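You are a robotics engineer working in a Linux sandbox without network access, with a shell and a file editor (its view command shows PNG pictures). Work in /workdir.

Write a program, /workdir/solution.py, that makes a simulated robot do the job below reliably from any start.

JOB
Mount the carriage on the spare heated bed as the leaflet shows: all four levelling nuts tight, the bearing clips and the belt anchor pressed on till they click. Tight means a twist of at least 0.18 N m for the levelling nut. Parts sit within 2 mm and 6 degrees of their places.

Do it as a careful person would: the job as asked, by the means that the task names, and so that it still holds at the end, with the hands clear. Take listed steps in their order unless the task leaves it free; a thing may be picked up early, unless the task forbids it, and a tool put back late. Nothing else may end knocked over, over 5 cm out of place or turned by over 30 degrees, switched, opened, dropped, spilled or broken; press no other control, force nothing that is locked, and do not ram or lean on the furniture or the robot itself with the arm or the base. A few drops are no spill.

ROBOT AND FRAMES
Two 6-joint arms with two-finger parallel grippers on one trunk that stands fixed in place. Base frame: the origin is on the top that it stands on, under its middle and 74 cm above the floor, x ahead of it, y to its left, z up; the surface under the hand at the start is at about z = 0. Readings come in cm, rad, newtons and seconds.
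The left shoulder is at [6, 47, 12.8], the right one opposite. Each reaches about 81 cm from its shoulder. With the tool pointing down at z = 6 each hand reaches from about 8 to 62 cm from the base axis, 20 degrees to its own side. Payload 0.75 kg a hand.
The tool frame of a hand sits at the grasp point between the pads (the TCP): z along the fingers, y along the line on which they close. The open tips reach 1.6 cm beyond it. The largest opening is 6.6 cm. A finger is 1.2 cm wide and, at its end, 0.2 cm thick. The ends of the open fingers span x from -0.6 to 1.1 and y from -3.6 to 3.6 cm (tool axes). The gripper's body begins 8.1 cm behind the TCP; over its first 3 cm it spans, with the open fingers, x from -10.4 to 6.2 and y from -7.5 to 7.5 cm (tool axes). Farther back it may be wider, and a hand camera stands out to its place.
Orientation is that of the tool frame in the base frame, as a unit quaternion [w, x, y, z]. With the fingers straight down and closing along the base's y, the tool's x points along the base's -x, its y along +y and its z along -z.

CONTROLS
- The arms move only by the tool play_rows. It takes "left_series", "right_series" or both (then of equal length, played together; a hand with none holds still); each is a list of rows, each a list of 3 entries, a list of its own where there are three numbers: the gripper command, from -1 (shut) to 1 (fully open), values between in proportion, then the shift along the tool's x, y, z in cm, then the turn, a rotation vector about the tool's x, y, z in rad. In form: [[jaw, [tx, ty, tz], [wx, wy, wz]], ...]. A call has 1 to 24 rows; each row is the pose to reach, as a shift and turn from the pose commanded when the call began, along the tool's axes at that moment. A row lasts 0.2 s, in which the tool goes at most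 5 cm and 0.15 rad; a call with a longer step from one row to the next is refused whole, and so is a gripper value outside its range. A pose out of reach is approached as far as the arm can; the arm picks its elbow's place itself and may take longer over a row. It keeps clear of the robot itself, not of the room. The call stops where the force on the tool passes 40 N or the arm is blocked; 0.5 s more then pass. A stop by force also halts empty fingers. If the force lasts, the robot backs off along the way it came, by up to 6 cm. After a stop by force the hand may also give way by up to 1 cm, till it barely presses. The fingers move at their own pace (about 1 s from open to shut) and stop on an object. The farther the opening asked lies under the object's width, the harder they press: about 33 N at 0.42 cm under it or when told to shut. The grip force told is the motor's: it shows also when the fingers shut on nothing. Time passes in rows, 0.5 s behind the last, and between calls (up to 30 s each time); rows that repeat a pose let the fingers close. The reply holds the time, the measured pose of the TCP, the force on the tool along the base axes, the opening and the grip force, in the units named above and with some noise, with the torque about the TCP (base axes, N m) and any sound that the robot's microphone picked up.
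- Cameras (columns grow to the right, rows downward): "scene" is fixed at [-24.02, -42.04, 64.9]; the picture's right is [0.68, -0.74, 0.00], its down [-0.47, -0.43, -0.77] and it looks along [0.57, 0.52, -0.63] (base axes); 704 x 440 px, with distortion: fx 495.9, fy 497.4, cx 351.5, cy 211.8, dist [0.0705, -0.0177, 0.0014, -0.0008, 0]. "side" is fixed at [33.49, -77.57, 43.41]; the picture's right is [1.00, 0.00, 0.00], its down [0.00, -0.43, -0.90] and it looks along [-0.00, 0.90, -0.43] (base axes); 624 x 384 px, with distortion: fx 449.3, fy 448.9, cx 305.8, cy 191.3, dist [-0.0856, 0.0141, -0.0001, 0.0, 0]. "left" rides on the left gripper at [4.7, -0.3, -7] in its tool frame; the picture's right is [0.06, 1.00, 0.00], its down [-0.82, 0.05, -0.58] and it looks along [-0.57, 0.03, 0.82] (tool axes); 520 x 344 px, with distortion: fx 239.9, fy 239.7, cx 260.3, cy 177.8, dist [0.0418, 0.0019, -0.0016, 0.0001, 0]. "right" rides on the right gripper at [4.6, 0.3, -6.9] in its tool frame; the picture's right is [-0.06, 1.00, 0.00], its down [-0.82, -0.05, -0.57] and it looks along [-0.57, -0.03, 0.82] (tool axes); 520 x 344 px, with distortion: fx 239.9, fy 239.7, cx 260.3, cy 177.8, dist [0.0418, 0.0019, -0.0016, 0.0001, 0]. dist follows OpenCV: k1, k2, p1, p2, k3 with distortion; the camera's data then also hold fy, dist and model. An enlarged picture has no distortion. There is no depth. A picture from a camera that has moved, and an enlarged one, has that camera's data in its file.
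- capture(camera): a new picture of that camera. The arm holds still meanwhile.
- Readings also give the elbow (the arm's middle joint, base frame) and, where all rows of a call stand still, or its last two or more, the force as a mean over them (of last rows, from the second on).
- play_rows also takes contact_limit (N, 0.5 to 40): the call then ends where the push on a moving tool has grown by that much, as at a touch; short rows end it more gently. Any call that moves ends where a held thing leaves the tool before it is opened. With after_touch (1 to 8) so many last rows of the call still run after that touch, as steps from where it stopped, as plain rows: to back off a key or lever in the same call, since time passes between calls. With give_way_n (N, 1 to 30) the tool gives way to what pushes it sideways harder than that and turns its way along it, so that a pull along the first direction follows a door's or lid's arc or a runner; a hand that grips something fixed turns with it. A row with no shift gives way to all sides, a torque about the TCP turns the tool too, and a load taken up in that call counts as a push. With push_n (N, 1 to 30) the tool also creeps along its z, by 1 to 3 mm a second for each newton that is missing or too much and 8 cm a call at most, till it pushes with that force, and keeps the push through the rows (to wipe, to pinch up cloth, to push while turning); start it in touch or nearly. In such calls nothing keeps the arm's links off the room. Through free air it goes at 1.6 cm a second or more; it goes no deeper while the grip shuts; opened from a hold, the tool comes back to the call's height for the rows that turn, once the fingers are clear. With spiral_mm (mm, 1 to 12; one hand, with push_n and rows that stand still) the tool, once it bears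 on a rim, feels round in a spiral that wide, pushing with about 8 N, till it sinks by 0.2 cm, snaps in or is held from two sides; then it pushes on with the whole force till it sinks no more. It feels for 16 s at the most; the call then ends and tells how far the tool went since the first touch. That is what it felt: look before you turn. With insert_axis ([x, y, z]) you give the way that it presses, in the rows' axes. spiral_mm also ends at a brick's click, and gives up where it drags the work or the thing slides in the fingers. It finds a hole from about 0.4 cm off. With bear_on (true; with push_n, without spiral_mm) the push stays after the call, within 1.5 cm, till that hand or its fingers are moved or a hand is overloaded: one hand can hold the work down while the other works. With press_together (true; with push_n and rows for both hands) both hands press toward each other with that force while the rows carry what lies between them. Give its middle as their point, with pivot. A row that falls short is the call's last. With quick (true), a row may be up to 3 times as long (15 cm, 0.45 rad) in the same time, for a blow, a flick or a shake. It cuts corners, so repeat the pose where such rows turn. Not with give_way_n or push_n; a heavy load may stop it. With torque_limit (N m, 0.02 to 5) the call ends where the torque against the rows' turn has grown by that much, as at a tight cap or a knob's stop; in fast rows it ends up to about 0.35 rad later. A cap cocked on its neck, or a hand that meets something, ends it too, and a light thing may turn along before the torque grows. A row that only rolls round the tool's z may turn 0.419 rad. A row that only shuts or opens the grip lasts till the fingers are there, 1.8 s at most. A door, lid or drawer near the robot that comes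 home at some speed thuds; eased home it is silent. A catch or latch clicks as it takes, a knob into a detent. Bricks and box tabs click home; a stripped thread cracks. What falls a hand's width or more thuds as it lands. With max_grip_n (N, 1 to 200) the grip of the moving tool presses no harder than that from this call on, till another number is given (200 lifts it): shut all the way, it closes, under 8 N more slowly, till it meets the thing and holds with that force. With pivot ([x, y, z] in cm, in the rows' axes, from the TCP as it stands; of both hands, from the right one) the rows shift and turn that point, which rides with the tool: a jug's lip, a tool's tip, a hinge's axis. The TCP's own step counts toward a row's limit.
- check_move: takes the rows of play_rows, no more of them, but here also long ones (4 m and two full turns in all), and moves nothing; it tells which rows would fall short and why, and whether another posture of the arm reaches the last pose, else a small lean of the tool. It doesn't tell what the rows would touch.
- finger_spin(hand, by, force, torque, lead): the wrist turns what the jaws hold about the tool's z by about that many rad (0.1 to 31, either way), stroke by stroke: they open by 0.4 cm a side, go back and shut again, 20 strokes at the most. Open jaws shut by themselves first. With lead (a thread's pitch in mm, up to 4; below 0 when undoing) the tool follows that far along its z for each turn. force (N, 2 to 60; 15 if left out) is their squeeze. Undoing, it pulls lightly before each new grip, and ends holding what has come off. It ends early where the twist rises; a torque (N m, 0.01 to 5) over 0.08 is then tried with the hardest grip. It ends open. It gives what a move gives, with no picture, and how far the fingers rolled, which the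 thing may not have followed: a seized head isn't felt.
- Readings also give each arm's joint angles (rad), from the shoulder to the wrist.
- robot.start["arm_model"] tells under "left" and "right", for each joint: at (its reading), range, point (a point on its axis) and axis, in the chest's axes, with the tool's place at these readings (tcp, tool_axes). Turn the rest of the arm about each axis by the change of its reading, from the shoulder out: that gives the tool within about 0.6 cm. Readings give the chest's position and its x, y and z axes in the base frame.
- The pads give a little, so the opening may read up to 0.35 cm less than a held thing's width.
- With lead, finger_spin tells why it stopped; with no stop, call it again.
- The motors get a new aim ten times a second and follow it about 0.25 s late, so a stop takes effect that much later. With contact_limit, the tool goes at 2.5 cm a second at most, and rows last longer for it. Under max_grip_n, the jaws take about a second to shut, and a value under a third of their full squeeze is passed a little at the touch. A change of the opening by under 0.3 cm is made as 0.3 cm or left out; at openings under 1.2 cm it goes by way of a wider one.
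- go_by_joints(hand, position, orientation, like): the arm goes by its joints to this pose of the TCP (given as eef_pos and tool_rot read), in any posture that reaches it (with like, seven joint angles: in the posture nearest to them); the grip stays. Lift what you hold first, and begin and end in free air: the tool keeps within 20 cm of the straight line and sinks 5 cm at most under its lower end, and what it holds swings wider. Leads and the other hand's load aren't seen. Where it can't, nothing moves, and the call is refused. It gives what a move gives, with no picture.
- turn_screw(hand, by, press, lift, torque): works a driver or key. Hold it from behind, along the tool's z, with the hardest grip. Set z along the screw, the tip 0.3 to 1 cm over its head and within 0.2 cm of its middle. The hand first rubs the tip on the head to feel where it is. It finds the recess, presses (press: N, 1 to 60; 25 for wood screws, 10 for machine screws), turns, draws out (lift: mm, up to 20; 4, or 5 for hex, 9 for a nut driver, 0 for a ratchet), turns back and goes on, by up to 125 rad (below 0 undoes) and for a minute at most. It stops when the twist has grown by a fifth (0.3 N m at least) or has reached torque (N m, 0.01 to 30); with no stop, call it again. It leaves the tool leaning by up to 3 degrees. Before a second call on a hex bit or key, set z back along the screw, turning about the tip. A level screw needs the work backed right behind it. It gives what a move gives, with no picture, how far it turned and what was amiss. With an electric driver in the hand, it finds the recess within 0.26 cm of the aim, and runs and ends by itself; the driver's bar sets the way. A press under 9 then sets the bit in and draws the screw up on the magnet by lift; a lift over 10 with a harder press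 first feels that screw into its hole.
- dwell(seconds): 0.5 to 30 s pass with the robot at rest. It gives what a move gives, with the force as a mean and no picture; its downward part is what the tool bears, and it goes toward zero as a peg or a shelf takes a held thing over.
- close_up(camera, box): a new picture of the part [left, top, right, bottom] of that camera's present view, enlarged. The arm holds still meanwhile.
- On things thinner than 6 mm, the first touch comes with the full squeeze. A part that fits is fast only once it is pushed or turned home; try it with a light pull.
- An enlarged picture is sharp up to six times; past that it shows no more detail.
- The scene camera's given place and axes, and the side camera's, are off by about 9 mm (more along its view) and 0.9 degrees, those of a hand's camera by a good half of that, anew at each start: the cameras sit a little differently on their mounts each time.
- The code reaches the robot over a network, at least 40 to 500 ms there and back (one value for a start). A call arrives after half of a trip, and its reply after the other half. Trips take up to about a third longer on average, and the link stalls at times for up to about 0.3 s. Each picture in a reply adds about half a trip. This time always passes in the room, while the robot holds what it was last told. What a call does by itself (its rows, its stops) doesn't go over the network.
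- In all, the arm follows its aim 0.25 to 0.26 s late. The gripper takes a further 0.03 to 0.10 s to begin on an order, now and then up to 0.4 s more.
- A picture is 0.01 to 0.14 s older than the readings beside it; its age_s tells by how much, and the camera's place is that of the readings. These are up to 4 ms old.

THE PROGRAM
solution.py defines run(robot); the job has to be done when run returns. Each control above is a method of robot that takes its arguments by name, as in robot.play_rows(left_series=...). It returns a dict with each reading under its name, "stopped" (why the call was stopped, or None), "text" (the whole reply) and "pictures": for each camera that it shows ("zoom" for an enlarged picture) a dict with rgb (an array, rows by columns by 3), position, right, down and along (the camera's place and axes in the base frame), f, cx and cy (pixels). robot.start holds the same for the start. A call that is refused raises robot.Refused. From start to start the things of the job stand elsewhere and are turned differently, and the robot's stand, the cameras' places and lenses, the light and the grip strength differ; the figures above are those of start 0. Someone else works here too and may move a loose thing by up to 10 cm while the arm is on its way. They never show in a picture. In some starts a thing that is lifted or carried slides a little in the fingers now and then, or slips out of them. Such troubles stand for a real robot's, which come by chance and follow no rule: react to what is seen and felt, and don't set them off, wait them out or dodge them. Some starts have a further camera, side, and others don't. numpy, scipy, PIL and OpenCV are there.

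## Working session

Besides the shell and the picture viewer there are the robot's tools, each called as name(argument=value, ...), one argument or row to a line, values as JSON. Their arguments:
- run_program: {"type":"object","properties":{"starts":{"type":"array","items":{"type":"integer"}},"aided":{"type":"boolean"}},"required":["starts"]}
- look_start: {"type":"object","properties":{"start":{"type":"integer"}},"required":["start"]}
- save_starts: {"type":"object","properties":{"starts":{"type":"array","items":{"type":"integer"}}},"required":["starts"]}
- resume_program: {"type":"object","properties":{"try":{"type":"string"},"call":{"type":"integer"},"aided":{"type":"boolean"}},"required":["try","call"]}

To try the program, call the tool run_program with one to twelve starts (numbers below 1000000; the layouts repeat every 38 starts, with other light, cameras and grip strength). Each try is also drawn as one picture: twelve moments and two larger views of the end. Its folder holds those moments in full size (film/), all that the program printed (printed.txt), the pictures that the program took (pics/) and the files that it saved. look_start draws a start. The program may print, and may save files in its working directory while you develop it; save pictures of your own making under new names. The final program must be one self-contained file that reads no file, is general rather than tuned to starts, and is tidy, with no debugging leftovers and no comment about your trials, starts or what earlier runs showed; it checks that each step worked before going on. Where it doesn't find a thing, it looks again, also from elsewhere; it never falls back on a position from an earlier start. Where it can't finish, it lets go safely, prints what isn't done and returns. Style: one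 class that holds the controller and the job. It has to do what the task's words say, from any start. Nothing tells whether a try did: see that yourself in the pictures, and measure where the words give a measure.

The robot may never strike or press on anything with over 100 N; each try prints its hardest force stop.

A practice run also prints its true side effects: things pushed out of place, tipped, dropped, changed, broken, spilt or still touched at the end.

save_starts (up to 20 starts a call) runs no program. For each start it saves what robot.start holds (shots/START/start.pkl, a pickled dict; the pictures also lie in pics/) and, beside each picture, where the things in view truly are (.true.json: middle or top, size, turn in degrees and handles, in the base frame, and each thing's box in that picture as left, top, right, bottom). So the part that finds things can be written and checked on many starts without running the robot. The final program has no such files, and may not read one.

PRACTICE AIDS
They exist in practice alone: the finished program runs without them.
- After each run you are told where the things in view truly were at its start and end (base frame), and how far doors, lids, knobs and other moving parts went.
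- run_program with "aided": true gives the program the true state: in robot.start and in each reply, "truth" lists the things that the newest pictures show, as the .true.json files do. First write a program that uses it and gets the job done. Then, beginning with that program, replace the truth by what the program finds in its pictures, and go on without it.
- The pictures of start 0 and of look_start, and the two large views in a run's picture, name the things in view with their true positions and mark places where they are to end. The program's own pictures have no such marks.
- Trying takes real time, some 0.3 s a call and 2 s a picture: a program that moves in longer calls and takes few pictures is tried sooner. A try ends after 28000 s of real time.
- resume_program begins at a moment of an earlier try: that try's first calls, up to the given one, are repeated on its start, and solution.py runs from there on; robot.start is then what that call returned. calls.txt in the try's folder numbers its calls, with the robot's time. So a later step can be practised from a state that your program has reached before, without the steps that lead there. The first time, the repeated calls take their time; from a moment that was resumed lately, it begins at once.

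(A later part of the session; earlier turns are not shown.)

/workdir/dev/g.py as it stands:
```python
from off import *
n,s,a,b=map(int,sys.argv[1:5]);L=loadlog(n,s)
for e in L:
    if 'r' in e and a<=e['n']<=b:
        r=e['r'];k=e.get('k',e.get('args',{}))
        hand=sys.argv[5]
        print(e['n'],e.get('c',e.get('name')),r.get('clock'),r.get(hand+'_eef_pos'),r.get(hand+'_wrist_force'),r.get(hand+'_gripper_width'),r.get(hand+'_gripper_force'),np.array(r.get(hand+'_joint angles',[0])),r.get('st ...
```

```bash
cd /workdir; cat dev/sm.sh; cat dev/sum.sh; ls runs/042_start89 runs/042_start89/film; grep -n -v 'trim\|feel' runs/042_start89/dev.txt | awk 'NR>=1' | sed -n 1,400p | cut -c1-200 | grep -n 'fitted\|ASTRAY\|left the\|AMISS\|picked' | head -60
```

```text
#!/bin/bash
# usage: sm.sh RUN START
grep -v '  trim\|  feel\|gauge\|stroke False\|press \|heard.: .snap' /workdir/runs/$(printf %03d $1)_start$2/dev.txt | cut -c1-${3:-170}
#!/bin/bash
for d in /workdir/runs/$(printf %03d $1)_start*; do
 echo "## ${d##*/} fitted $(grep -c '== fitted' $d/dev.txt) snaps $(grep -c "heard.: .snap" $d/dev.txt) $(grep -v '^press' $d/printed.txt | head -3)"
 grep 'missed\|ASTRAY\|AMISS\|SET ASIDE\|SLIP\|SEARCH\|NO ROOM\|NOTE\|found \|Error' $d/dev.txt | grep -v "heard.: .snap'}" | cut -c1-${2:-150}
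done
runs/042_start89:
calls.txt
dev.txt
film
film.png
log.pkl
pics
printed.txt
solution.py

runs/042_start89/film:
00_0s.png
01_60s.png
02_163s.png
03_254s.png
04_488s.png
05_742s.png
06_1017s.png
07_1256s.png
08_1720s.png
09_2115s.png
10_2739s.png
11_3007s.png
2:6:[87 200s] picked spacer [ 36.5  -33.19   0.06] [0.45 0.07 2.35] 1.4 right (-10, 0) [0. 0. 0.] [ 0.05 -0.05  0.08]
9:27:[116 246s] == fitted spacer
10:30:[131 276s] picked spacer [25.26 -8.99  0.12] [ 0.42 -0.    2.33] 1.27 left (-10, 0) [0. 0. 0.] [0.   0.01 0.06]
17:45:[154 312s] == fitted spacer
18:49:[168 338s] picked spacer [ 42.16 -23.06   0.09] [0.21 0.15 2.16] 1.27 right (0, 0) [0. 0. 0.] [ 0.   -0.18 -0.04]
31:84:[212 403s] == fitted spacer
32:87:[227 432s] picked spacer [51.58  3.15  0.02] [ 0.62 -0.07  2.4 ] 1.33 left (-20, 0) [0. 0. 0.] [0.07 0.03 0.09]
51:135:[287 519s] == fitted spacer
52:139:[301 544s] picked carriage [24.96 36.49  1.3 ] [ 0.35 -0.14  1.77] 0.96 left (0, 180) [0. 0. 0.] [ 0.13 -0.03  0.06]
58:153:[325 583s] == fitted carriage
59:157:[341 615s] picked nut [ 47.51 -10.17   0.18] [ 0.4  -0.01  2.06] 3.29 right (-10, 0) [0. 0. 0.] [0.01 0.02 0.09]
93:228:[477 869s] == fitted nut
94:231:[497 909s] ASTRAY [-0.23 -0.53 -0.04]
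95:236:[516 945s] picked nut [ 55.06 -24.2    0.21] [0.22 0.08 1.93] 3.29 right (0, 0) [0. 0. 0.] [-0.03 -0.11  0.03]
96:243:[546 1005s] picked nut [17.8  -0.18  0.16] [0.53 0.09 2.11] 3.22 left (0, 0) [0. 0. 0.] [-0.03 -0.25  0.21]
125:311:[666 1234s] == fitted nut
126:316:[687 1273s] picked nut [ 48.34 -19.93   0.21] [0.09 0.12 1.88] 3.22 right (0, 0) [0. 0. 0.] [-0.12 -0.21 -0.02]
155:370:[781 1460s] == fitted nut
156:375:[798 1496s] NOTE play_rows {'stopped': 'stopped in row 2 (left hand): the held thing left the tool; the commanded pose is now the measured one'}
157:376:[800 1498s] picked nut [51.03  9.24  0.11] [ 0.51 -0.03  2.16] 3.19 left (-10, 0) [0. 0. 0.] [ 0.11 -0.03  0.2 ]
186:436:[901 1702s] == fitted nut
187:442:[918 1730s] picked bearing [20.88 15.26  0.  ] [0.26 0.03 2.36] 2.29 left (0, 180) [0. 0. 0.] [-0.05  0.    0.11]
194:455:[938 1764s] == fitted bearing
195:457:[949 1785s] picked bearing [47.11  3.07  0.01] [0.35 0.01 2.35] 2.29 left (-10, 180) [0. 0. 0.] [-0.07  0.06  0.01]
208:494:[994 1853s] == fitted bearing
209:497:[1013 1897s] picked bearing [ 55.8  -15.96   0.08] [0.48 0.02 2.22] 2.29 right (-20, 0) [0. 0. 0.] [-0.04 -0.04  0.11]
210:503:[1037 1939s] picked bearing [17.28  1.84 -0.03] [0.32 0.   2.26] 2.29 right (0, 0) [0. 0. 0.] [-0.02  0.01  0.01]
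217:519:[1059 1972s] == fitted bearing
218:523:[1078 2006s] picked bearing [46.42 -2.06  0.12] [-0.11 -0.    1.89] 1.36 right (-10, 270) [0. 0. 0.] [-0.44 -0.12 -0.24]
219:529:[1107 2062s] picked bearing [17.78  1.69  0.05] [0.24 0.08 2.27] 2.29 left (0, 180) [0. 0. 0.] [-0.09 -0.04  0.02]
226:543:[1128 2094s] AMISS bearing
227:548:[1139 2112s] picked bearing [38.16 13.09  3.7 ] [0.21 0.13 2.3 ] 2.29 left (0, 180) [0. 0. 0.] [-0.1   0.04  0.03]
229:556:[1166 2155s] picked bearing [18.27 -0.37  0.12] [0.32 0.04 2.26] 2.29 left (0, 180) [0. 0. 0.] [-0.02 -0.03  0.01]
239:581:[1198 2202s] AMISS bearing
240:585:[1206 2216s] picked bearing [38.15 13.09  3.62] [ 0.41 -0.07  2.34] 2.29 left (0, 180) [0. 0. 0.] [ 0.09 -0.08  0.02]
242:595:[1235 2263s] picked bearing [18.23 -0.48  0.07] [ 0.36 -0.01  2.27] 2.29 left (0, 180) [0. 0. 0.] [ 0.04 -0.04  0.02]
252:615:[1262 2302s] == fitted bearing
253:620:[1279 2337s] picked clip [ 19.55 -25.85  -0.07] [0.32 0.04 2.42] 2.79 right (0, 90) [0. 0. 0.] [0.01 0.01 0.09]
254:623:[1305 2389s] picked clip [17.72 -0.77  0.03] [0.38 0.08 2.52] 2.79 left (0, 270) [0. 0. 0.] [-0.07 -0.08  0.12]
264:644:[1335 2440s] == fitted clip
265:648:[1350 2472s] picked clip [ 26.36 -27.8   -0.05] [0.3  0.03 2.32] 2.76 right (0, 270) [0. 0. 0.] [-0.02 -0.04 -0.01]
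266:652:[1378 2528s] picked clip [17.58 -0.73  0.04] [0.47 0.03 2.45] 2.79 left (0, 90) [0. 0. 0.] [-0.02 -0.17  0.05]
279:680:[1415 2587s] == fitted clip
280:684:[1430 2617s] picked clip [ 29.64 -19.08  -0.03] [ 0.35 -0.12  2.42] 2.79 right (0, 90) [0. 0. 0.] [-0.13 -0.06  0.01]
298:734:[1491 2711s] == fitted clip
299:738:[1504 2735s] picked clip [52.83 -3.69  0.03] [ 0.67 -0.06  2.32] 2.79 right (-20, 270) [0. 0. 0.] [-0.04  0.11 -0.1 ]
300:745:[1534 2793s] picked clip [17.44 -0.51  0.02] [0.42 0.05 2.35] 2.79 left (0, 90) [0. 0. 0.] [-0.05 -0.12 -0.05]
318:788:[1588 2876s] == fitted clip
319:793:[1606 2913s] picked anchor [ 22.25 -17.71  -0.03] [ 0.35 -0.18  2.67] 1.83 right (0, 0) [0. 0. 0.] [-0.06  0.15  0.05]
320:798:[1634 2968s] picked anchor [17.69 -0.35  0.07] [0.46 0.06 2.63] 1.83 left (0, 180) [0. 0. 0.] [-0.06 -0.16  0.13]
328:812:[1655 3000s] == fitted anchor
```

```bash
cd /workdir; awk -F'[][]' '$2+0>=735 && $2+0<=860' runs/042_start89/dev.txt | cut -c1-220
```

```text
[736 1369s] sight nut 0.83/257 [  0.05   0.05   0.32  -0.2    0.29 -89.18]
[736 1369s]   trim [-0.08 -0.07 -0.  ]
[737 1372s]   trim [-0.06 -0.06 -0.13]
[738 1374s]   grip [ 0.32 -0.01  2.09] 3.29
[739 1378s] stroke False [ 0.27 -0.03  2.06] 2.69 3.29 [0.23, -0.29, 0.06]
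[742 1384s] sight nut 0.83/257 [  0.07   0.04   0.22  -0.19   0.39 -89.17]
[742 1384s]   trim [ 0.07  0.03 -0.  ]
[743 1387s]   grip [0.33 0.02 2.14] 3.25
[744 1391s] stroke False [ 0.27 -0.    2.16] 2.69 3.19 [0.16, -0.33, 0.08]
[747 1396s] sight nut 0.88/265 [ -0.03   0.02   0.19  -0.33   0.46 -89.17]
[747 1396s]   trim [ 0.03 -0.04 -0.  ]
[752 1405s]   grip [0.13 0.02 2.12] 3.25
[753 1410s] stroke False [0.05 0.   2.13] 2.69 3.25 [0.2, -0.26, 0.02]
[756 1415s] sight nut 0.84/258 [  0.05   0.04   0.13  -0.25   0.43 -89.17]
[756 1415s]   trim [-0.14 -0.1  -0.  ]
[757 1418s]   trim [0.   0.01 0.  ]
[758 1420s]   grip [ 0.32 -0.06  2.18] 3.29
[760 1425s] stroke True [ 0.28 -0.02  2.13] 2.64 3.29 [-0.09, 0.08, -0.13]
[763 1430s] sight nut 0.86/269 [  0.03   0.02   0.05   0.08   0.38 -89.18]
[763 1430s]   trim [-0.19  0.13 -0.  ]
[764 1433s]   trim [-0.1  -0.09 -0.4 ]
[765 1434s]   trim [-0.06  0.02  0.06]
[767 1438s]   feel -0.19 0.00 [26.97 -1.92] [-1.9, -6.7, -0.7]
[769 1441s]   grip [ 0.47 -0.02  1.89] 3.25
[779 1457s] tighten [0.2  0.19 0.27 0.31 0.32] 0.31 0.03299999999999992 3.29
[781 1460s] == fitted nut
[792 1486s]   trim [ 0.02 -0.   -0.32]
[794 1489s]   feel 0.24 0.08 [51.07  9.2 ] [-3.5, 2.9, 1.2]
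[795 1491s]   feel 0.19 0.18 [51.09  9.19] [-1.6, 1.3, 2.0]
[796 1492s]   feel -0.11 0.03 [51.07  9.25] [-4.0, 3.1, 1.3]
[798 1496s] NOTE play_rows {'stopped': 'stopped in row 2 (left hand): the held thing left the tool; the commanded pose is now the measured one'}
[800 1498s] picked nut [51.03  9.24  0.11] [ 0.51 -0.03  2.16] 3.19 left (-10, 0) [0. 0. 0.] [ 0.11 -0.03  0.2 ]
[806 1510s] gauge 0.96 0.83/106 [ 0.01  0.    0.03 -0.23  0.46 -0.17] [0.62 0.01 2.15] [ 6.17 -3.63]
[809 1514s] gauge 0.97 0.79/132 [ 0.04  0.04  0.02 -0.13  0.47 -0.06] [0.62 0.01 2.15] [ 5.87 -3.32]
[810 1514s] gauge 0.83 0.61/69 [-0.05  0.03  0.03 -0.13  0.46 -0.07] [0.58 0.02 2.21] [ 5.14 -3.4 ]
[810 1514s]   trim [ 0.09 -0.04  0.26]
[811 1517s]   trim [0.07 0.   0.27]
[812 1519s]   trim [-0.11  0.02 -0.09]
[813 1521s]   trim [-0.17  0.02 -0.12]
[814 1522s]   trim [0.09 0.04 0.09]
[815 1524s]   trim [0.07 0.02 0.12]
[816 1526s]   trim [0.04 0.06 0.12]
[817 1527s]   trim [ 0.04 -0.03  0.22]
[819 1530s]   feel 0.35 0.04 [42.15 18.03] [0.8, -0.4, 2.0]
[820 1532s]   feel 0.04 0.00 [42.07 18.08] [-0.3, -0.3, 0.8]
[820 1532s] stop 0.99 [0. 0.] [-0.09 -0.08 -0.99]
[822 1535s]   feel 0.78 0.25 [42.03 18.13] [-3.0, 2.4, 6.8]
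[823 1536s]   feel 0.77 0.49 [42.03 18.12] [-5.3, 3.4, 8.4]
[824 1537s]   feel 0.77 0.74 [42.03 18.12] [-3.3, 2.3, 11.3]
[836 1563s] sight nut 0.86/270 [ 0.07  0.12  0.48  0.2  -0.66  0.  ]
[836 1563s]   trim [-0.06  0.08 -0.01]
[838 1567s]   feel 0.27 0.07 [42.2  17.92] [0.3, -0.7, 1.6]
[839 1569s]   feel -0.03 0.00 [42.08 18.02] [-4.1, 2.8, -1.2]
[841 1572s]   grip [0.14 0.02 2.01] 3.22
[842 1576s] stroke False [0.12 0.   2.05] -2.69 3.19 [-0.2, -0.07, 0.07]
[845 1581s] sight nut 0.82/273 [  0.07   0.12   0.39   0.88  -0.38 -89.17]
[845 1581s]   trim [ 0.05  0.12 -0.  ]
[846 1584s]   trim [ 0.11  0.04 -0.08]
[847 1586s]   trim [-0.06  0.07  0.05]
[848 1588s]   grip [0.19 0.04 2.13] 3.25
[849 1593s] stroke False [0.12 0.   2.14] -2.7 3.25 [-0.12, -0.07, 0.08]
[852 1599s] sight nut 0.80/268 [  0.07   0.07   0.35   1.03  -0.24 -89.18]
[852 1599s]   trim [-0.02  0.01 -0.  ]
[854 1603s]   feel -0.17 0.00 [42.04 18.12] [-3.1, 2.0, 0.6]
[856 1606s]   grip [0.31 0.01 1.87] 3.29
[857 1611s] stroke False [ 0.25 -0.02  1.98] -2.69 3.29 [-0.03, 0.05, 0.03]
[860 1616s] sight nut 0.83/283 [  0.1    0.07   0.27   1.05  -0.36 -89.17]
[860 1616s]   trim [0.09 0.06 0.  ]
```

```bash
cd /workdir; awk -F'[][]' '$2+0>=860' runs/042_start89/dev.txt | grep 'gauge\|sight\|misfit\|fitted\|AMISS\|press\|stop ' | cut -c1-170 | head -150
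```

```text
[860 1616s] sight nut 0.83/283 [  0.1    0.07   0.27   1.05  -0.36 -89.17]
[866 1631s] sight nut 0.78/263 [  0.03   0.04   0.25   0.77  -0.28 -89.18]
[872 1645s] sight nut 0.82/274 [  0.07   0.04   0.2    0.88  -0.26 -89.18]
[877 1658s] sight nut 0.82/269 [  0.02   0.02   0.12   0.83  -0.36 -89.17]
[886 1676s] sight nut 0.82/274 [  0.03   0.05   0.07   0.76  -0.42 -89.17]
[901 1702s] == fitted nut
[924 1744s] gauge 0.88 0.92/227 [ 0.   -0.03  0.15  0.03  0.04 -0.45] [0.3  0.01 2.41] [-0.08 -0.04]
[927 1748s] gauge 0.88 0.86/156 [ 0.09 -0.02  0.    0.09 -0.04 -0.43] [0.29 0.   2.41] [-0.1  -0.11]
[928 1748s] gauge 0.89 0.67/104 [ 0.12 -0.01  0.01  0.09 -0.04 -0.42] [0.28 0.02 2.36] [-0.05  0.04]
[934 1758s] stop 0.00 [0. 0.] [-0.04  0.03 -0.  ]
[938 1764s] sight bearing 1.00/58 [ 0.15  0.08 -0.05  0.45 -0.38 -0.42]
[938 1764s] misfit bearing 0.80/200 [ 0.06  0.03 -0.03  0.17  0.   -0.07]
[938 1764s] == fitted bearing
[954 1796s] gauge 0.92 0.71/205 [ 0.01  0.06  0.09 -0.2   0.1  -0.76] [0.37 0.   2.42] [-10.18  -0.18]
[957 1800s] gauge 0.94 0.68/171 [-0.01  0.02  0.03 -0.18  0.23 -0.62] [0.35 0.   2.44] [-10.25  -0.07]
[958 1800s] gauge 0.97 0.51/85 [-0.03  0.02  0.03 -0.18  0.23 -0.61] [0.37 0.01 2.39] [-10.29  -0.21]
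[965 1812s] stop 0.27 [0. 0.] [ 0.01 -0.14 -0.27]
[968 1815s] gauge 0.88 0.68/160 [ 0.04  0.05  0.01 -0.03  0.09 -0.57] [0.36 0.   2.43] [-10.32  -0.04]
[969 1815s] gauge 0.95 0.53/84 [ 0.01  0.05  0.   -0.03  0.09 -0.57] [0.36 0.01 2.39] [-10.52  -0.08]
[977 1829s] stop 0.30 [0. 0.] [-0.16 -0.06 -0.28]
[980 1832s] gauge 0.90 0.68/170 [ 0.04  0.04  0.   -0.06  0.17 -0.38] [0.36 0.   2.43] [-10.56   0.02]
[981 1832s] gauge 0.96 0.51/85 [-0.02  0.01  0.   -0.05  0.16 -0.38] [0.36 0.01 2.39] [-10.76  -0.  ]
[990 1848s] stop 0.05 [ 0.   -0.02] [ 0.03 -0.06 -0.05]
[994 1853s] sight bearing 0.98/65 [ 0.03  0.04 -0.08 -0.18  0.15 -0.5 ]
[994 1853s] misfit bearing 0.68/258 [-0.02  0.04 -0.05 -0.15 -0.    0.06]
[994 1853s] == fitted bearing
[1042 1947s] gauge 0.97 0.80/96 [ 0.09 -0.03  0.04 -0.1  -0.08 -0.53] [0.39 0.02 2.3 ] [ 0.85 -1.2 ]
[1045 1951s] gauge 0.87 0.67/118 [ 0.1  -0.02 -0.04 -0.05  0.08 -0.4 ] [0.39 0.01 2.32] [ 0.84 -1.06]
[1046 1951s] gauge 0.87 0.64/130 [ 0.11 -0.01 -0.04 -0.06  0.07 -0.39] [0.35 0.03 2.33] [ 0.78 -1.41]
[1055 1967s] stop 0.06 [0. 0.] [ 0.02  0.05 -0.06]
[1059 1972s] sight bearing 1.00/76 [ 0.06  0.13 -0.24 -0.2  -0.08 -0.34]
[1059 1972s] misfit bearing 0.70/178 [ 0.01  0.05 -0.02  0.    0.   -0.01]
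[1059 1972s] == fitted bearing
[1113 2073s] gauge 0.98 0.76/142 [-0.09 -0.07  0.38 -1.45  0.45 -1.37] [0.25 0.01 2.31] [0.03 0.37]
[1116 2077s] gauge 0.96 0.73/105 [-0.07 -0.08  0.37 -1.23  0.45 -1.52] [0.25 0.02 2.31] [0.07 0.54]
[1117 2077s] gauge 0.99 0.63/102 [-0.13 -0.06  0.37 -1.22  0.45 -1.51] [0.25 0.02 2.27] [0.1 0.3]
[1124 2089s] stop 0.05 [0. 0.] [-0.01 -0.05 -0.05]
[1128 2094s] sight bearing 0.86/69 [-0.06 -0.18  0.15 -4.54  0.   -0.08]
[1128 2094s] misfit bearing 0.47/105 [-0.06 -0.18  0.15 -4.54  0.   -0.08]
[1128 2094s] AMISS bearing
[1171 2164s] gauge 0.98 0.72/144 [-0.11 -0.09  0.41 -1.47  0.48 -1.39] [0.35 0.01 2.35] [0.21 0.15]
[1174 2168s] gauge 0.96 0.71/109 [-0.1  -0.07  0.33 -0.97  0.69 -1.35] [0.34 0.01 2.37] [0.21 0.17]
[1175 2168s] gauge 0.93 0.63/106 [-0.15 -0.06  0.35 -0.98  0.67 -1.37] [0.33 0.02 2.32] [0.29 0.5 ]
[1183 2182s] stop 0.38 [0. 0.] [-0.1   0.12 -0.38]
[1186 2185s] gauge 0.96 0.70/112 [-0.1  -0.03  0.33 -0.82  0.8  -1.33] [0.34 0.01 2.37] [0.31 0.38]
[1187 2185s] gauge 0.95 0.61/95 [-0.15 -0.04  0.34 -0.83  0.79 -1.39] [0.34 0.02 2.32] [0.42 0.37]
[1194 2197s] stop 0.14 [0. 0.] [ 0.    0.04 -0.14]
[1198 2202s] sight bearing 0.75/43 [-0.13 -0.24  0.2  -4.08  0.01 -0.09]
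[1198 2202s] misfit bearing 0.40/99 [-0.13 -0.24  0.2  -4.08  0.01 -0.09]
[1198 2202s] AMISS bearing
[1240 2272s] gauge 0.98 0.64/130 [-0.15 -0.08  0.33 -0.66  0.59 -1.37] [ 0.39 -0.01  2.32] [-0.06 -0.61]
[1243 2276s] gauge 0.94 0.67/111 [-0.12 -0.06  0.34 -1.01  0.77 -1.35] [ 0.38 -0.    2.33] [-0.04 -0.52]
[1244 2276s] gauge 0.97 0.66/108 [-0.17 -0.08  0.36 -1.03  0.75 -1.41] [0.39 0.   2.28] [ 0.08 -0.42]
[1250 2286s] stop 0.41 [0. 0.] [-0.06  0.13 -0.41]
[1253 2290s] gauge 0.94 0.72/120 [-0.07 -0.1   0.37 -1.38  0.42 -1.47] [ 0.39 -0.    2.33] [ 0.11 -0.35]
[1254 2290s] gauge 0.96 0.64/101 [-0.13 -0.1   0.36 -1.37  0.42 -1.45] [0.38 0.01 2.29] [ 0.22 -0.28]
[1258 2297s] stop 0.07 [0. 0.] [-0.02 -0.04 -0.07]
[1262 2302s] sight bearing 0.63/39 [ 0.02 -0.15  0.02 -0.95  0.    0.05]
[1262 2302s] misfit bearing 0.42/106 [ 0.02 -0.15  0.02 -0.95  0.    0.05]
[1262 2302s] == fitted bearing
[1311 2402s] gauge 0.75 0.76/188 [-0.06 -0.13  0.37 -1.38  0.11 -1.39] [ 0.53 -0.01  2.51] [0.15 0.06]
[1314 2406s] gauge 0.69 0.79/164 [-0.1  -0.15  0.36 -1.61  0.25 -1.37] [ 0.54 -0.01  2.48] [0.12 0.19]
[1315 2406s] gauge 0.72 0.67/81 [-0.11 -0.12  0.36 -1.61  0.26 -1.37] [0.52 0.01 2.49] [0.04 0.26]
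[1327 2427s] stop 0.23 [0. 0.] [-0.05 -0.07 -0.23]
[1328 2429s] press 10 [37.82  2.8   3.93] [-4.8, 5.6, 8.4] 0
[1329 2430s] press 16 [37.82  2.78  3.9 ] [-1.3, 2.3, 15.2] 0
[1330 2432s] press 22 [37.82  2.77  3.88] [-4.4, 5.7, 18.2] 0
[1331 2434s] press 27 [37.82  2.75  3.8 ] [-5.5, 5.7, 21.6] 1
[1335 2440s] == fitted clip
[1384 2539s] gauge 0.95 0.81/216 [-0.1  -0.1   0.43 -1.83  0.35 -1.31] [0.55 0.01 2.45] [ 0.11 -0.57]
[1387 2543s] gauge 0.88 0.84/188 [-0.09 -0.08  0.38 -1.72  0.23 -1.33] [0.56 0.01 2.44] [ 0.14 -0.61]
[1388 2543s] gauge 0.87 0.80/102 [-0.06 -0.04  0.33 -1.75  0.27 -1.34] [0.53 0.02 2.44] [ 0.31 -1.13]
[1395 2556s] stop 0.53 [0. 0.] [ 0.01 -0.02 -0.53]
[1398 2559s] gauge 0.85 0.84/178 [-0.07 -0.09  0.38 -1.75  0.12 -1.23] [0.55 0.01 2.44] [ 0.25 -0.9 ]
[1399 2559s] gauge 0.86 0.78/97 [-0.06 -0.07  0.34 -1.77  0.16 -1.24] [0.53 0.02 2.44] [ 0.4  -1.08]
[1407 2573s] stop 0.14 [0.   0.06] [-0.05  0.05 -0.14]
[1408 2575s] press 10 [31.37 13.37  3.64] [1.7, 0.7, 11.4] 0
[1409 2577s] press 16 [31.33 13.36  3.6 ] [1.8, -0.6, 19.0] 0
[1410 2578s] press 22 [31.33 13.37  3.59] [1.4, -1.1, 19.1] 0
[1411 2580s] press 27 [31.36 13.37  3.49] [2.8, -3.5, 26.8] 1
[1415 2587s] == fitted clip
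[1436 2631s] gauge 0.81 0.84/148 [-0.04 -0.14  0.38 -2.03  0.51 -1.07] [0.38 0.02 2.36] [1.27 0.37]
[1439 2635s] gauge 0.81 0.64/96 [ 0.02 -0.09  0.29 -0.36  0.36 -0.86] [0.37 0.02 2.37] [1.14 0.02]
[1440 2635s] gauge 0.90 0.64/83 [ 0.04 -0.07  0.28 -0.37  0.35 -0.85] [0.34 0.03 2.36] [ 0.85 -0.43]
[1449 2650s] stop 0.42 [0. 0.] [-0.08 -0.07 -0.42]
[1452 2653s] gauge 0.86 0.68/114 [-0.03 -0.04  0.3  -0.77  0.55 -0.92] [0.38 0.02 2.32] [ 0.98 -0.28]
[1453 2653s] gauge 0.88 0.72/90 [-0.03 -0.01  0.29 -0.78  0.54 -0.91] [0.35 0.03 2.33] [ 0.97 -0.43]
[1463 2670s] stop 0.45 [ 0.   -0.02] [ 0.08  0.04 -0.45]
[1466 2673s] gauge 0.93 0.59/97 [-0.03 -0.04  0.34 -0.92  0.44 -1.  ] [0.39 0.02 2.32] [ 1.11 -0.06]
[1467 2673s] gauge 0.90 0.57/68 [-0.01 -0.02  0.33 -0.93  0.43 -1.  ] [0.35 0.02 2.34] [ 0.69 -0.4 ]
[1472 2683s] stop 0.52 [ 0.   -0.02] [-0.02 -0.01 -0.52]
[1475 2686s] gauge 0.89 0.78/124 [-0.   -0.12  0.4  -1.83  0.38 -0.96] [0.38 0.01 2.32] [ 0.65 -0.4 ]
[1476 2686s] gauge 0.87 0.90/125 [ 0.01 -0.12  0.38 -1.85  0.37 -0.97] [0.35 0.02 2.33] [ 0.71 -0.6 ]
[1484 2700s] stop 0.16 [-0.02  0.02] [-0.05 -0.07 -0.16]
[1485 2701s] press 10 [31.11  2.91  3.62] [6.1, 13.2, 14.5] 0
[1486 2703s] press 16 [31.09  2.91  3.61] [7.6, 15.2, 16.9] 0
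[1487 2705s] press 22 [31.11  2.94  3.52] [12.6, 26.0, 20.9] 1
[1491 2711s] == fitted clip
[1540 2806s] gauge 0.71 0.78/148 [-0.04 -0.02  0.35 -1.54  0.35 -1.03] [0.42 0.01 2.56] [-0.16 -0.8 ]
[1543 2809s] gauge 0.69 0.83/176 [-0.05 -0.    0.32 -1.52  0.42 -1.03] [ 0.39 -0.01  2.63] [-0.28 -0.93]
[1544 2809s] gauge 0.79 0.76/98 [-0.05  0.04  0.32 -1.53  0.41 -0.99] [0.36 0.01 2.64] [-0.02 -1.16]
[1548 2817s] stop 0.55 [0. 0.] [ 0.05  0.02 -0.54]
[1551 2820s] gauge 0.69 0.80/166 [-0.06 -0.02  0.3  -1.48  0.23 -1.03] [ 0.38 -0.01  2.64] [-0.15 -1.09]
[1552 2820s] gauge 0.80 0.75/94 [-0.05  0.02  0.3  -1.49  0.23 -0.99] [0.37 0.01 2.64] [-0.06 -1.1 ]
[1560 2834s] stop 0.77 [0.   0.04] [ 0.12  0.13 -0.76]
[1563 2838s] gauge 0.71 0.80/164 [-0.04  0.    0.31 -1.39  0.31 -1.13] [ 0.37 -0.01  2.63] [-0.16 -1.4 ]
[1564 2838s] gauge 0.81 0.81/101 [-0.05  0.03  0.33 -1.41  0.3  -1.1 ] [0.36 0.01 2.63] [-0.06 -1.21]
[1570 2848s] stop 0.78 [0.   0.04] [ 0.06  0.12 -0.78]
[1573 2852s] gauge 0.70 0.80/168 [-0.03 -0.03  0.31 -1.46  0.4  -1.1 ] [ 0.38 -0.01  2.63] [-0.16 -1.13]
[1574 2852s] gauge 0.80 0.82/110 [-0.03  0.    0.32 -1.48  0.38 -1.06] [0.36 0.01 2.64] [-0.11 -1.24]
[1581 2864s] stop 0.22 [0.   0.04] [-0.12 -0.05 -0.22]
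[1582 2866s] press 10 [37.93 13.24  3.8 ] [-2.3, 3.9, 9.1] 0
[1583 2868s] press 16 [37.93 13.23  3.76] [-2.8, 3.5, 15.5] 0
[1584 2869s] press 22 [37.96 13.23  3.68] [-1.0, -0.3, 20.2] 1
[1588 2876s] == fitted clip
[1639 2976s] gauge 0.75 0.52/81 [-0.05  0.09 -0.08  0.66  0.39 -0.71] [0.45 0.03 2.7 ] [-1.65  0.09]
[1642 2980s] gauge 0.77 0.50/79 [-0.11  0.1  -0.09  0.63  0.45 -0.79] [0.47 0.02 2.67] [-1.86  0.11]
[1643 2980s] gauge 0.67 1.00/45 [ 0.    0.    0.3   0.    0.01 -0.72] [0.45 0.03 2.68] [-1.27  0.17]
[1649 2990s] stop 0.22 [0. 0.] [ 0.   -0.07 -0.22]
[1650 2992s] press 10 [34.5   8.11  3.73] [0.3, 0.7, 10.4] 0
[1651 2993s] press 16 [34.55  8.08  3.65] [1.6, -2.9, 19.3] 1
[1655 3000s] == fitted anchor
```

View /workdir/runs/042_start89/film.png

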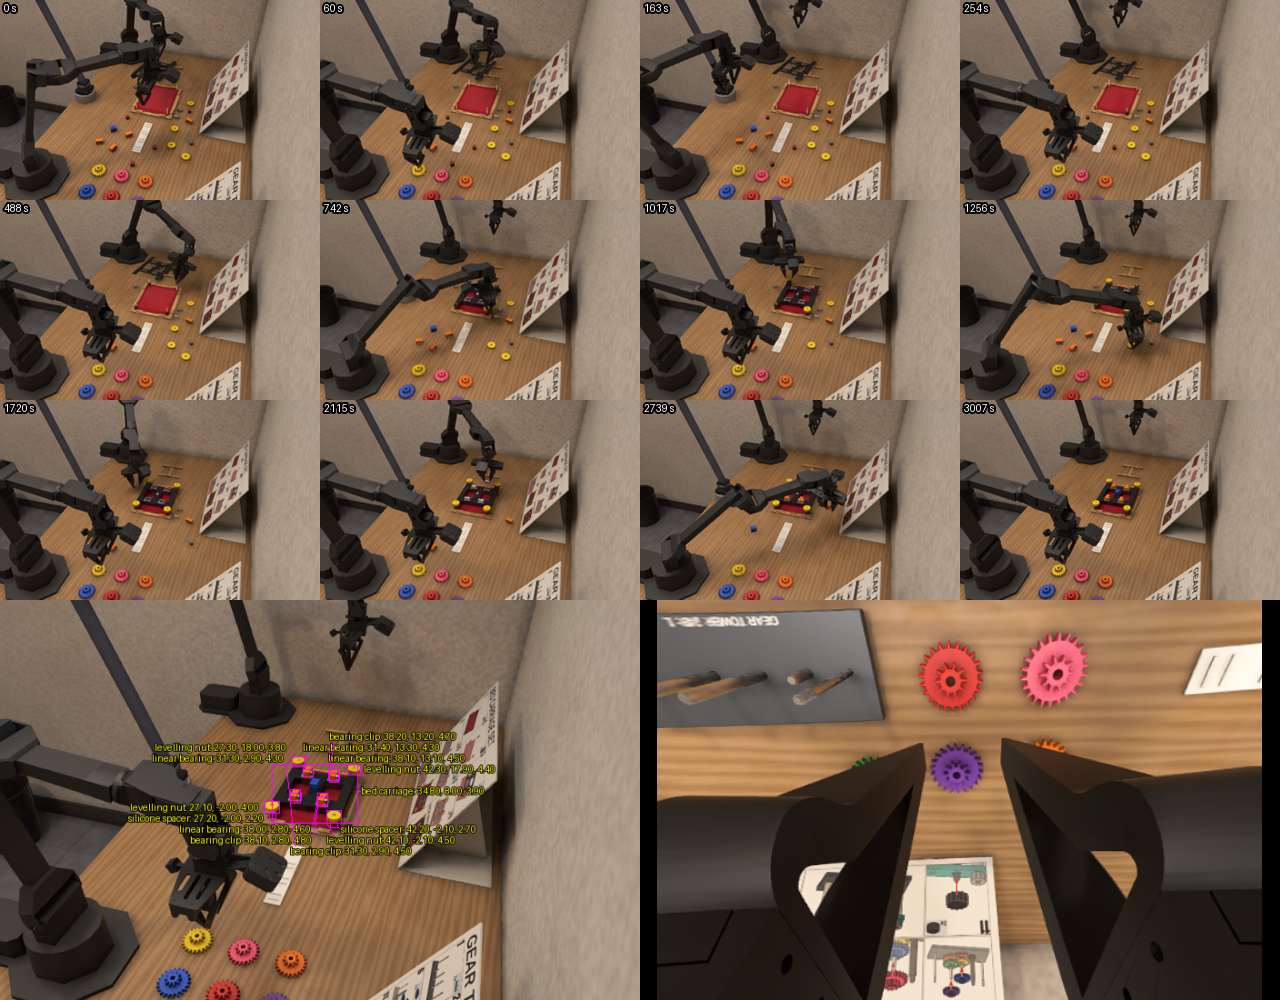

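```bash
cd /workdir; awk -F'[][]' '$2+0>=1059 && $2+0<=1113' runs/042_start89/dev.txt | cut -c1-200; cd dev; python g.py 42 89 1060 1086 right; ls ../runs/042_start89/pics | awk -F_ '$1+0>=1060 && $1+0<=1112'
```

```text
[1059 1972s] sight bearing 1.00/76 [ 0.06  0.13 -0.24 -0.2  -0.08 -0.34]
[1059 1972s] misfit bearing 0.70/178 [ 0.01  0.05 -0.02  0.    0.   -0.01]
[1059 1972s] == fitted bearing
[1068 1990s]   trim [ 0.29  0.17 -0.19]
[1069 1992s]   trim [ 0.21  0.02 -0.07]
[1070 1993s]   trim [-0.07 -0.01 -0.09]
[1078 2006s] picked bearing [46.42 -2.06  0.12] [-0.11 -0.    1.89] 1.36 right (-10, 270) [0. 0. 0.] [-0.44 -0.12 -0.24]
[1086 2022s]   feel 0.28 0.24 [17.71  1.77] [1.2, 1.8, 8.3]
[1087 2023s]   feel 0.28 0.49 [17.7   1.78] [0.3, -1.2, 11.5]
[1101 2053s]   trim [ 0.1  -0.02 -0.3 ]
[1103 2056s]   feel 0.05 0.07 [17.66  1.61] [-1.0, 4.3, 0.8]
[1104 2057s]   feel -0.05 0.07 [17.66  1.62] [-1.6, 3.2, 1.1]
[1107 2062s] picked bearing [17.78  1.69  0.05] [0.24 0.08 2.27] 2.29 left (0, 180) [0. 0. 0.] [-0.09 -0.04  0.02]
[1113 2073s] gauge 0.98 0.76/142 [-0.09 -0.07  0.38 -1.45  0.45 -1.37] [0.25 0.01 2.31] [0.03 0.37]
1060 play_rows 1974.9 [30.74, 3.66, 10.5] [-0.4, -0.7, -2.8] 2.79 0.1 [ 1.14  0.77  0.    0.8  -0.07  1.51 -0.4 ] None None
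1061 play_rows 1978.2 [38.25, 1.47, 9.71] [-6.2, -10.7, -2.0] 2.79 0.1 [ 1.03  0.86  0.    0.66 -0.13  1.54  0.31] None None
1062 play_rows 1981.5 [45.65, -1.99, 9.26] [-1.8, -3.0, 0.5] 2.79 0.0 [ 0.91  0.95  0.    0.5  -0.19  1.58  1.03] None None
1063 play_rows 1983.2 [47.14, -0.64, 6.29] [-6.7, -8.3, -0.9] 2.79 0.1 [ 0.91  1.04  0.    0.43 -0.2   1.51  1.04] None None
1064 close_up None None None None None [0] None None
1065 play_rows 1986.1 [46.16, -1.62, 3.15] [8.5, 10.6, -0.1] 2.79 0.1 [ 0.89  0.93  0.    0.75 -0.14  1.31  0.66] None None
1066 close_up None None None None None [0] None None
1067 play_rows 1988.3 [46.39, -1.6, 2.1] [3.3, 2.9, 1.5] 2.79 0.1 [ 0.89  0.93  0.    0.78 -0.15  1.26  0.68] None None
1068 play_rows 1989.8 [46.25, -1.65, 1.91] [1.5, 0.5, -0.9] 2.79 0.1 [ 0.89  0.93  0.    0.79 -0.14  1.26  0.67] None None
1069 play_rows 1991.5 [46.29, -1.52, 1.79] [3.9, 5.3, 7.3] 2.82 1.2 [ 0.89  0.93  0.    0.8  -0.15  1.24  0.68] None None
1070 play_rows 1993.2 [46.55, -1.47, 1.86] [2.3, 3.2, 0.8] 2.79 0.0 [ 0.89  0.93  0.    0.8  -0.16  1.23  0.68] None None
1071 play_rows 1994.9 [46.58, -1.39, 2.36] [7.7, 8.2, -0.2] 2.79 0.1 [ 0.89  0.92  0.    0.8  -0.16  1.23  0.68] None None
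1072 play_rows 1996.4 [46.39, -1.48, 1.81] [3.5, 4.6, 1.9] 2.79 0.3 [ 0.89  0.92  0.    0.82 -0.16  1.22  0.68] None None
1073 play_rows 1998.1 [46.29, -1.48, 1.95] [1.2, 1.1, -4.0] 2.79 0.2 [ 0.89  0.92  0.    0.82 -0.16  1.22  0.68] None None
1074 play_rows 1999.6 [46.23, -1.54, 1.83] [7.8, 8.6, 5.9] 2.79 0.1 [ 0.9   0.91  0.    0.84 -0.16  1.2   0.68] None None
1075 play_rows 2001.3 [46.07, -1.64, 2.01] [-0.4, -0.6, -3.4] 2.79 0.5 [ 0.9   0.9   0.    0.84 -0.16  1.22  0.68] None None
1076 play_rows 2002.8 [46.07, -1.58, 1.89] [3.4, 2.3, -0.9] 2.82 0.9 [ 0.9   0.9   0.    0.85 -0.15  1.2   0.68] None None
1077 play_rows 2004.2 [45.86, -1.02, 1.96] [10.1, 15.1, 1.2] 1.52 5.5 [ 0.9   0.9   0.    0.85 -0.15  1.19  0.71] None None
1078 play_rows 2006.3 [45.85, -1.03, 2.14] [2.0, 4.6, -0.4] 1.36 30.9 [ 0.9   0.9   0.    0.84 -0.15  1.2   0.7 ] None None
1079 play_rows 2008.4 [45.56, -1.49, 4.32] [-0.9, -1.3, -4.2] 1.4 31.2 [ 0.9   0.89  0.    0.8  -0.14  1.28  0.67] None None
1080 play_rows 2010.3 [45.32, -1.7, 8.72] [-6.3, -8.8, -2.8] 1.4 30.6 [ 0.9   0.88  0.    0.67 -0.14  1.45  0.65] None None
1081 play_rows 2014.0 [17.44, 1.78, 9.46] [0.9, 7.6, 0.7] 1.4 31.1 [ 1.37  0.41  0.    1.47 -0.09  1.06  0.36] None None
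1082 play_rows 2015.7 [17.17, 1.79, 4.51] [1.2, 1.4, 2.9] 1.4 31.3 [ 1.38  0.47  0.    1.54 -0.1   0.93  0.37] None None
1083 play_rows 2017.7 [17.34, 1.89, 1.83] [0.9, 1.7, 2.2] 1.4 31.3 [ 1.38  0.51  0.    1.59 -0.11  0.83  0.39] None None
1084 play_rows 2019.1 [17.33, 1.91, 1.81] [2.7, 3.4, 3.6] 1.4 31.2 [ 1.38  0.51  0.    1.59 -0.12  0.83  0.39] None None
1085 play_rows 2020.8 [17.3, 1.89, 1.8] [0.7, -0.4, 8.3] 1.4 31.3 [ 1.38  0.5   0.    1.59 -0.11  0.82  0.39] None None
1086 play_rows 2022.1 [17.29, 1.85, 1.79] [1.2, 1.8, 8.3] 1.4 31.4 [ 1.38  0.5   0.    1.59 -0.11  0.82  0.39] None None
1066_zoom.json
1066_zoom.png
1071_zoom.json
1071_zoom.png
1073_zoom.json
1073_zoom.png
1095_zoom.json
1095_zoom.png
1097_zoom.json
1097_zoom.png
1108_right.json
1108_right.png
1111_right.json
1111_right.png
1112_zoom.json
1112_zoom.png
```

```bash
cd /workdir; cat dev/fs.py dev/g.py dev/off.py dev/trailer.py; ls dev dev/exp; cat dev/exp/common.py dev/exp/full.py
```

```text
from off import *
a=sys.argv;n,s=int(a[1]),int(a[2]);calls=[int(x) for x in a[3].split(',')] if len(a)>3 else None
if calls is None: print([(e['n'],e['hand'][0]) for e in loadlog(n,s) if e.get('tag')=='look'])
else: fitsheet(n,s,calls,int(a[4]) if len(a)>4 else 2,float(a[5]) if len(a)>5 else 1.3,draw=len(a)<7)
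from off import *
n,s,a,b=map(int,sys.argv[1:5]);L=loadlog(n,s)
for e in L:
    if 'r' in e and a<=e['n']<=b:
        r=e['r'];k=e.get('k',e.get('args',{}))
        hand=sys.argv[5]
        print(e['n'],e.get('c',e.get('name')),r.get('clock'),r.get(hand+'_eef_pos'),r.get(hand+'_wrist_force'),r.get(hand+'_gripper_width'),r.get(hand+'_gripper_force'),np.array(r.get(hand+'_joint angles',[0])),r.get('stopped'),r.get('heard'))
import sys,os,glob,pickle,json; os.chdir('/workdir'); sys.path.insert(0,'/workdir/dev')
from job import *
from sheet import sheet
np.set_printoptions(precision=2,suppress=True,linewidth=200)
def rundir(n,s=None): return glob.glob('/workdir/runs/%03d_start%s*'%(n,'' if s is None else s))[0] if s is None else '/workdir/runs/%03d_start%d'%(n,s)
def loadlog(n,s=None):
    d=rundir(n,s);L=pickle.load(open(d+'/log.pkl','rb'));F=sorted([f for f in glob.glob(d+'/pics/*.png') if not os.path.basename(f).startswith('000')],key=lambda f:int(os.path.basename(f).split('_')[0]))
    E=[e for e in L if e.get('r',{}).get('pictures')]
    for e,f in zip(E[::-1],F[::-1]): e['file']=f
    return L
def picture(d,e):
    (c,p),=e['r']['pictures'].items();p=dict(p);p['rgb']=cv2.imread(e['file'])[...,::-1];return p
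def views(n,s=None,only=None):
    d=rundir(n,s);L=loadlog(n,s);out=[]
    for a,b in zip(L,L[1:]):
        if b.get('tag')=='look' and (only is None or b['n'] in only):
            v=make_view(picture(d,a),b['wood']);v.pose,v.tool,v.joints,v.n,v.hand,v.bed,v.width=b['pose'],b['tool'],b['joints'],b['n'],b['hand'],b['bed'],b['width']
            hulls=[(hull+(0,b['width']/2,0))*(1,side,1) for hull in FINGER_HULLS for side in(-1,1)]
            v.free=1-silhouette(v,v.tool,hulls,3);out.append(v)
    return out
def show(v,k=1,mask=True):
    im=cv2.resize(v.image[...,::-1],None,fx=k,fy=k,interpolation=cv2.INTER_CUBIC).clip(0,255);im=(255*(im/255.)**.8).astype(np.uint8)
    if mask: cv2.drawContours(im,cv2.findContours(cv2.resize(v.free,None,fx=k,fy=k,interpolation=0),1,1)[0],-1,(255,255,0),1)
    return im
def dots(im,v,fit,k):
    if fit.count:
        r=edge_errors(v,fit.pose,fit.edges)
        for p,e in zip(project(v,fit.pose,fit.edges.points),r): cv2.circle(im,tuple(np.round(((p+.5)*k-.5)*16).astype(int)),16,(0,255,0) if abs(e)<max(1,v.focal[0]/500) else (255,0,255),-1,cv2.LINE_AA,4)
def hueim(v):
    hue_mask(v,'wood');c=np.array([(90,130,170),(120,0,255),(0,0,130),(0,255,255),(0,130,255),(255,0,0),(230,230,230),(0,0,0)],np.uint8)
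    return c[v.hues]*v.free[...,None]
def truth(s):
    d={}
    for c in('scene','side','left','right'):
        for t in json.load(open(f'/workdir/shots/{s%38}/pics/000_{c}.true.json'))['things']: d[t['name'],tuple(t['centre'])]=t
    return list(d.values())
def fitsheet(n,s,calls,cols=2,k=1.5,out='/workdir/v/a.png',draw=True):
    L=loadlog(n,s);ims=[]
    for v in views(n,s,calls):
        im=show(v,k,False)
        for e in L:
            if draw and e.get('tag')=='fit' and e['view']==v.n: dots(im,v,Record(**e),k)
        cv2.putText(im,'%d '%v.n+' '.join('%.2f/%d'%(e['score'],e['count']) for e in L if e.get('tag')=='fit' and e['view']==v.n)[:70],(5,20),0,.6,(255,255,255),2)
        ims.append(im)
    sheet(ims,out,cols)
def wire(im,v,frame,solids,k,col=(0,255,0)):
    for base,way,m in solids:
        for ring in (base,base+way):
            P=np.concatenate([np.linspace(a,b,6) for a,b in zip(ring,np.roll(ring,-1,0))])
            cv2.polylines(im,[np.round(((project(v,frame,P)+.5)*k-.5)*16).astype(np.int32)],True,col,1,cv2.LINE_AA,4)
def mock(bed,V=None):
    j=Assembler.__new__(Assembler);j.say=print;j.bed=bed;j.parts=[];j.mounted=[];j.far_edge=np.full(len(GRID),bed[0,3]+18)
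    j.arms={h:Record(errors=np.zeros(len(ARM_SPREAD)),command=None,opening=6.6,held=None,fingers=None,sightings=[]) for h in SIDE}
    if V: j.take_stock(V)
    return j


import sys; sys.path.insert(0,'/workdir/dev')
import harness, copy, traceback
np.set_printoptions(precision=2,suppress=True,linewidth=200)
RESUME=None
class Dev(Assembler):
    def say(self,*a):
        with open('dev.txt','a') as f: print('[%d %.0fs]'%(self.robot.n,self.state['clock']),*a,file=f)
    def look(self,hand,*a,**k):
        v=super().look(hand,*a,**k);v.n=self.robot.n
        self.robot.note('look',hand=hand,pose=v.pose,tool=v.tool,joints=v.joints,width=self.width(hand),wood=v.wood,bed=self.bed);return v
    def follow(self,hand,path,**k):
        q0=self.joints(hand);c0=self.arms[hand].command.copy();r=super().follow(hand,path,**k);h=self.arms[hand].held
        self.robot.note('follow',hand=hand,q0=q0,c0=c0,path=np.array(path),q=self.joints(hand),c=self.arms[hand].command.copy(),held=h and h.kind)
        return r
    def call(self,control,**k):
        r=super().call(control,**k)
        x={k:v for k,v in r.items() if v and not k.startswith(('left_','right_','chest','pictures','truth','text','clock','stopped in','stops so','hardest')) and 'joints allow' not in k}
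        if x and 'torque grew' not in str(x): self.say('NOTE',control,str(x)[:250])
        return r
    def snapshot(self,name):
        pickle_state={k:v for k,v in vars(self).items() if k not in('robot','state')}
        harness.pickle.dump((self.robot.n,pickle_state),open('snap_%s.pkl'%name,'wb'))
    def restore(self,path):
        n,st=harness.pickle.load(open(path,'rb'));vars(self).update(st)
        for p in self.parts+self.mounted+[a.held for a in self.arms.values()]:
            if p is not None and p.kind=='carriage': p.rest=CARRIAGE
            if p is not None and p.kind in RESTS: p.rest=min(RESTS[p.kind],key=lambda r:np.abs(r.frame[:3,:3]-p.rest.frame[:3,:3]).sum())
        self.robot.n=n
_ts=track_shape
def track_shape(view,body,*a,**k):
    f=_ts(view,body,*a,**k)
    JOB.robot.note('fit',view=getattr(view,'n',None),pose=f.pose,score=f.score,count=f.count,edges=getattr(f,'edges',None));return f
def run(robot):
    global JOB
    robot=harness.Logged(robot)
    if RESUME: JOB=job=Dev.__new__(Dev);job.robot=robot;job.state=robot.start;job.restore(RESUME)
    else: JOB=job=Dev(robot)
    try: experiment(job)
    except Exception: traceback.print_exc(file=sys.stdout)
    finally:
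        robot.save();print('press',job.state.get('hardest press of base, trunk or arm so far'),'stops',job.state.get('stops so far'))
dev:
__pycache__
base.py
bcases.pkl
beds.pkl
beds2.pkl
beds2.py
cal1.pkl
cal1.py
cal2.py
cal3.py
calp.pkl
col.py
cover.py
dims.py
e1.py
e2.py
e3.py
ed.py
exp
fb2.py
fing.py
fing2.py
fing3.py
fitbed.py
fitgeo.py
fr1.py
fs.py
g.py
gc.pkl
geo.py
harness.py
job.py
kin.py
kin0.py
kp.py
nutp.py
off.py
p1.py
p2.py
p3.py
p4.py
plan.py
plot.py
rf.py
sheet.py
slides.py
sm.sh
sum.sh
t1.py
t2.py
t3.py
t4.py
t5.py
t6.py
t7.py
t8.py
t9.py
trailer.py
vis0.py

dev/exp:
common.py
e1.py
e2.py
e3.py
e4.py
e5.py
e6.py
full.py
def setup(j):
    for h in SIDE: j.resync(h)
    for h in SIDE: j.park(h)
    j.find_bed();V=[]
    for h in SIDE:
        j.calibrate(h);j.adjust();V+=j.survey(h)
        if h=='left': c=j.find_carriage()
    j.take_stock(V)
    j.say(j.bed[:3,3],j.far_edge[20:160:5]);j.say([(p.kind,*p.pose[:2,3].round(1).tolist()) for p in j.parts])
    j.snapshot('cal')
def experiment(j):
    j.work()
```

```bash
cd /workdir/dev; python fs.py 42 89; python fs.py 42 89 1059,1064,1066,1113 2 1.4 x
```

```text
[(5, 'l'), (7, 'l'), (8, 'l'), (10, 'l'), (12, 'l'), (14, 'l'), (19, 'l'), (21, 'l'), (23, 'l'), (25, 'l'), (27, 'l'), (29, 'l'), (31, 'l'), (35, 'l'), (37, 'l'), (41, 'l'), (44, 'r'), (45, 'r'), (47, 'r'), (49, 'r'), (51, 'r'), (56, 'r'), (58, 'r'), (60, 'r'), (62, 'r'), (65, 'r'), (67, 'r'), (69, 'r'), (71, 'r'), (73, 'r'), (77, 'r'), (79, 'r'), (93, 'r'), (96, 'r'), (97, 'r'), (116, 'r'), (123, 'l'), (125, 'l'), (137, 'l'), (140, 'l'), (141, 'l'), (154, 'l'), (159, 'r'), (161, 'r'), (173, 'r'), (176, 'r'), (177, 'r'), (186, 'r'), (187, 'r'), (200, 'r'), (201, 'r'), (212, 'r'), (219, 'l'), (221, 'l'), (233, 'l'), (236, 'l'), (237, 'l'), (248, 'l'),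 (249, 'l'), (257, 'l'), (258, 'l'), (265, 'l'), (266, 'l'), (274, 'l'), (275, 'l'), (287, 'l'), (291, 'l'), (293, 'l'), (308, 'l'), (311, 'l'), (325, 'l'), (331, 'r'), (333, 'r'), (346, 'r'), (349, 'r'), (350, 'r'), (369, 'r'), (376, 'r'), (385, 'r'), (389, 'r'), (399, 'r'), (405, 'r'), (420, 'r'), (433, 'r'), (441, 'r'), (455, 'r'), (484, 'l'), (486, 'l'), (505, 'r'), (507, 'r'), (536, 'l'), (538, 'l'), (551, 'l'), (554, 'l'), (555, 'l'), (574, 'l'), (585, 'l'), (593, 'l'), (603, 'l'), (612, 'l'), (623, 'l'), (633, 'l'), (641, 'l'), (672, 'r'), (674, 'r'), (692, 'r'), (695, 'r'), (696, 'r'), (716, 'r'), (725, 'r'), (731, 'r'), (736, 'r'), (742, 'r'), (747, 'r'), (756, 'r'), (763, 'r'), (788, 'l'), (790, 'l'), (806, 'l'), (809, 'l'), (810, 'l'), (836, 'l'), (845, 'l'), (852, 'l'), (860, 'l'), (866, 'l'), (872, 'l'), (877, 'l'), (886, 'l'), (906, 'l'), (908, 'l'), (924, 'l'), (927, 'l'), (928, 'l'), (938, 'l'), (943, 'l'), (945, 'l'), (954, 'l'), (957, 'l'), (958, 'l'), (968, 'l'), (969, 'l'), (980, 'l'), (981, 'l'), (994, 'l'), (1001, 'r'), (1006, 'r'), (1008, 'r'), (1029, 'r'), (1031, 'r'), (1042, 'r'), (1045, 'r'), (1046, 'r'), (1059, 'r'), (1064, 'r'), (1066, 'r'), (1097, 'l'), (1099, 'l'), (1113, 'l'), (1116, 'l'), (1117, 'l'), (1128, 'l'), (1156, 'l'), (1158, 'l'), (1171, 'l'), (1174, 'l'), (1175, 'l'), (1186, 'l'), (1187, 'l'), (1198, 'l'), (1224, 'l'), (1226, 'l'), (1240, 'l'), (1243, 'l'), (1244, 'l'), (1253, 'l'), (1254, 'l'), (1262, 'l'), (1268, 'r'), (1270, 'r'), (1296, 'l'), (1298, 'l'), (1311, 'l'), (1314, 'l'), (1315, 'l'), (1340, 'r'), (1342, 'r'), (1368, 'l'), (1370, 'l'), (1384, 'l'), (1387, 'l'), (1388, 'l'), (1398, 'l'), (1399, 'l'), (1420, 'r'), (1422, 'r'), (1436, 'r'), (1439, 'r'), (1440, 'r'), (1452, 'r'), (1453, 'r'), (1466, 'r'), (1467, 'r'), (1475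, 'r'), (1476, 'r'), (1496, 'r'), (1498, 'r'), (1524, 'l'), (1526, 'l'), (1540, 'l'), (1543, 'l'), (1544, 'l'), (1551, 'l'), (1552, 'l'), (1563, 'l'), (1564, 'l'), (1573, 'l'), (1574, 'l'), (1595, 'r'), (1597, 'r'), (1625, 'l'), (1627, 'l'), (1639, 'l'), (1642, 'l'), (1643, 'l')]
```

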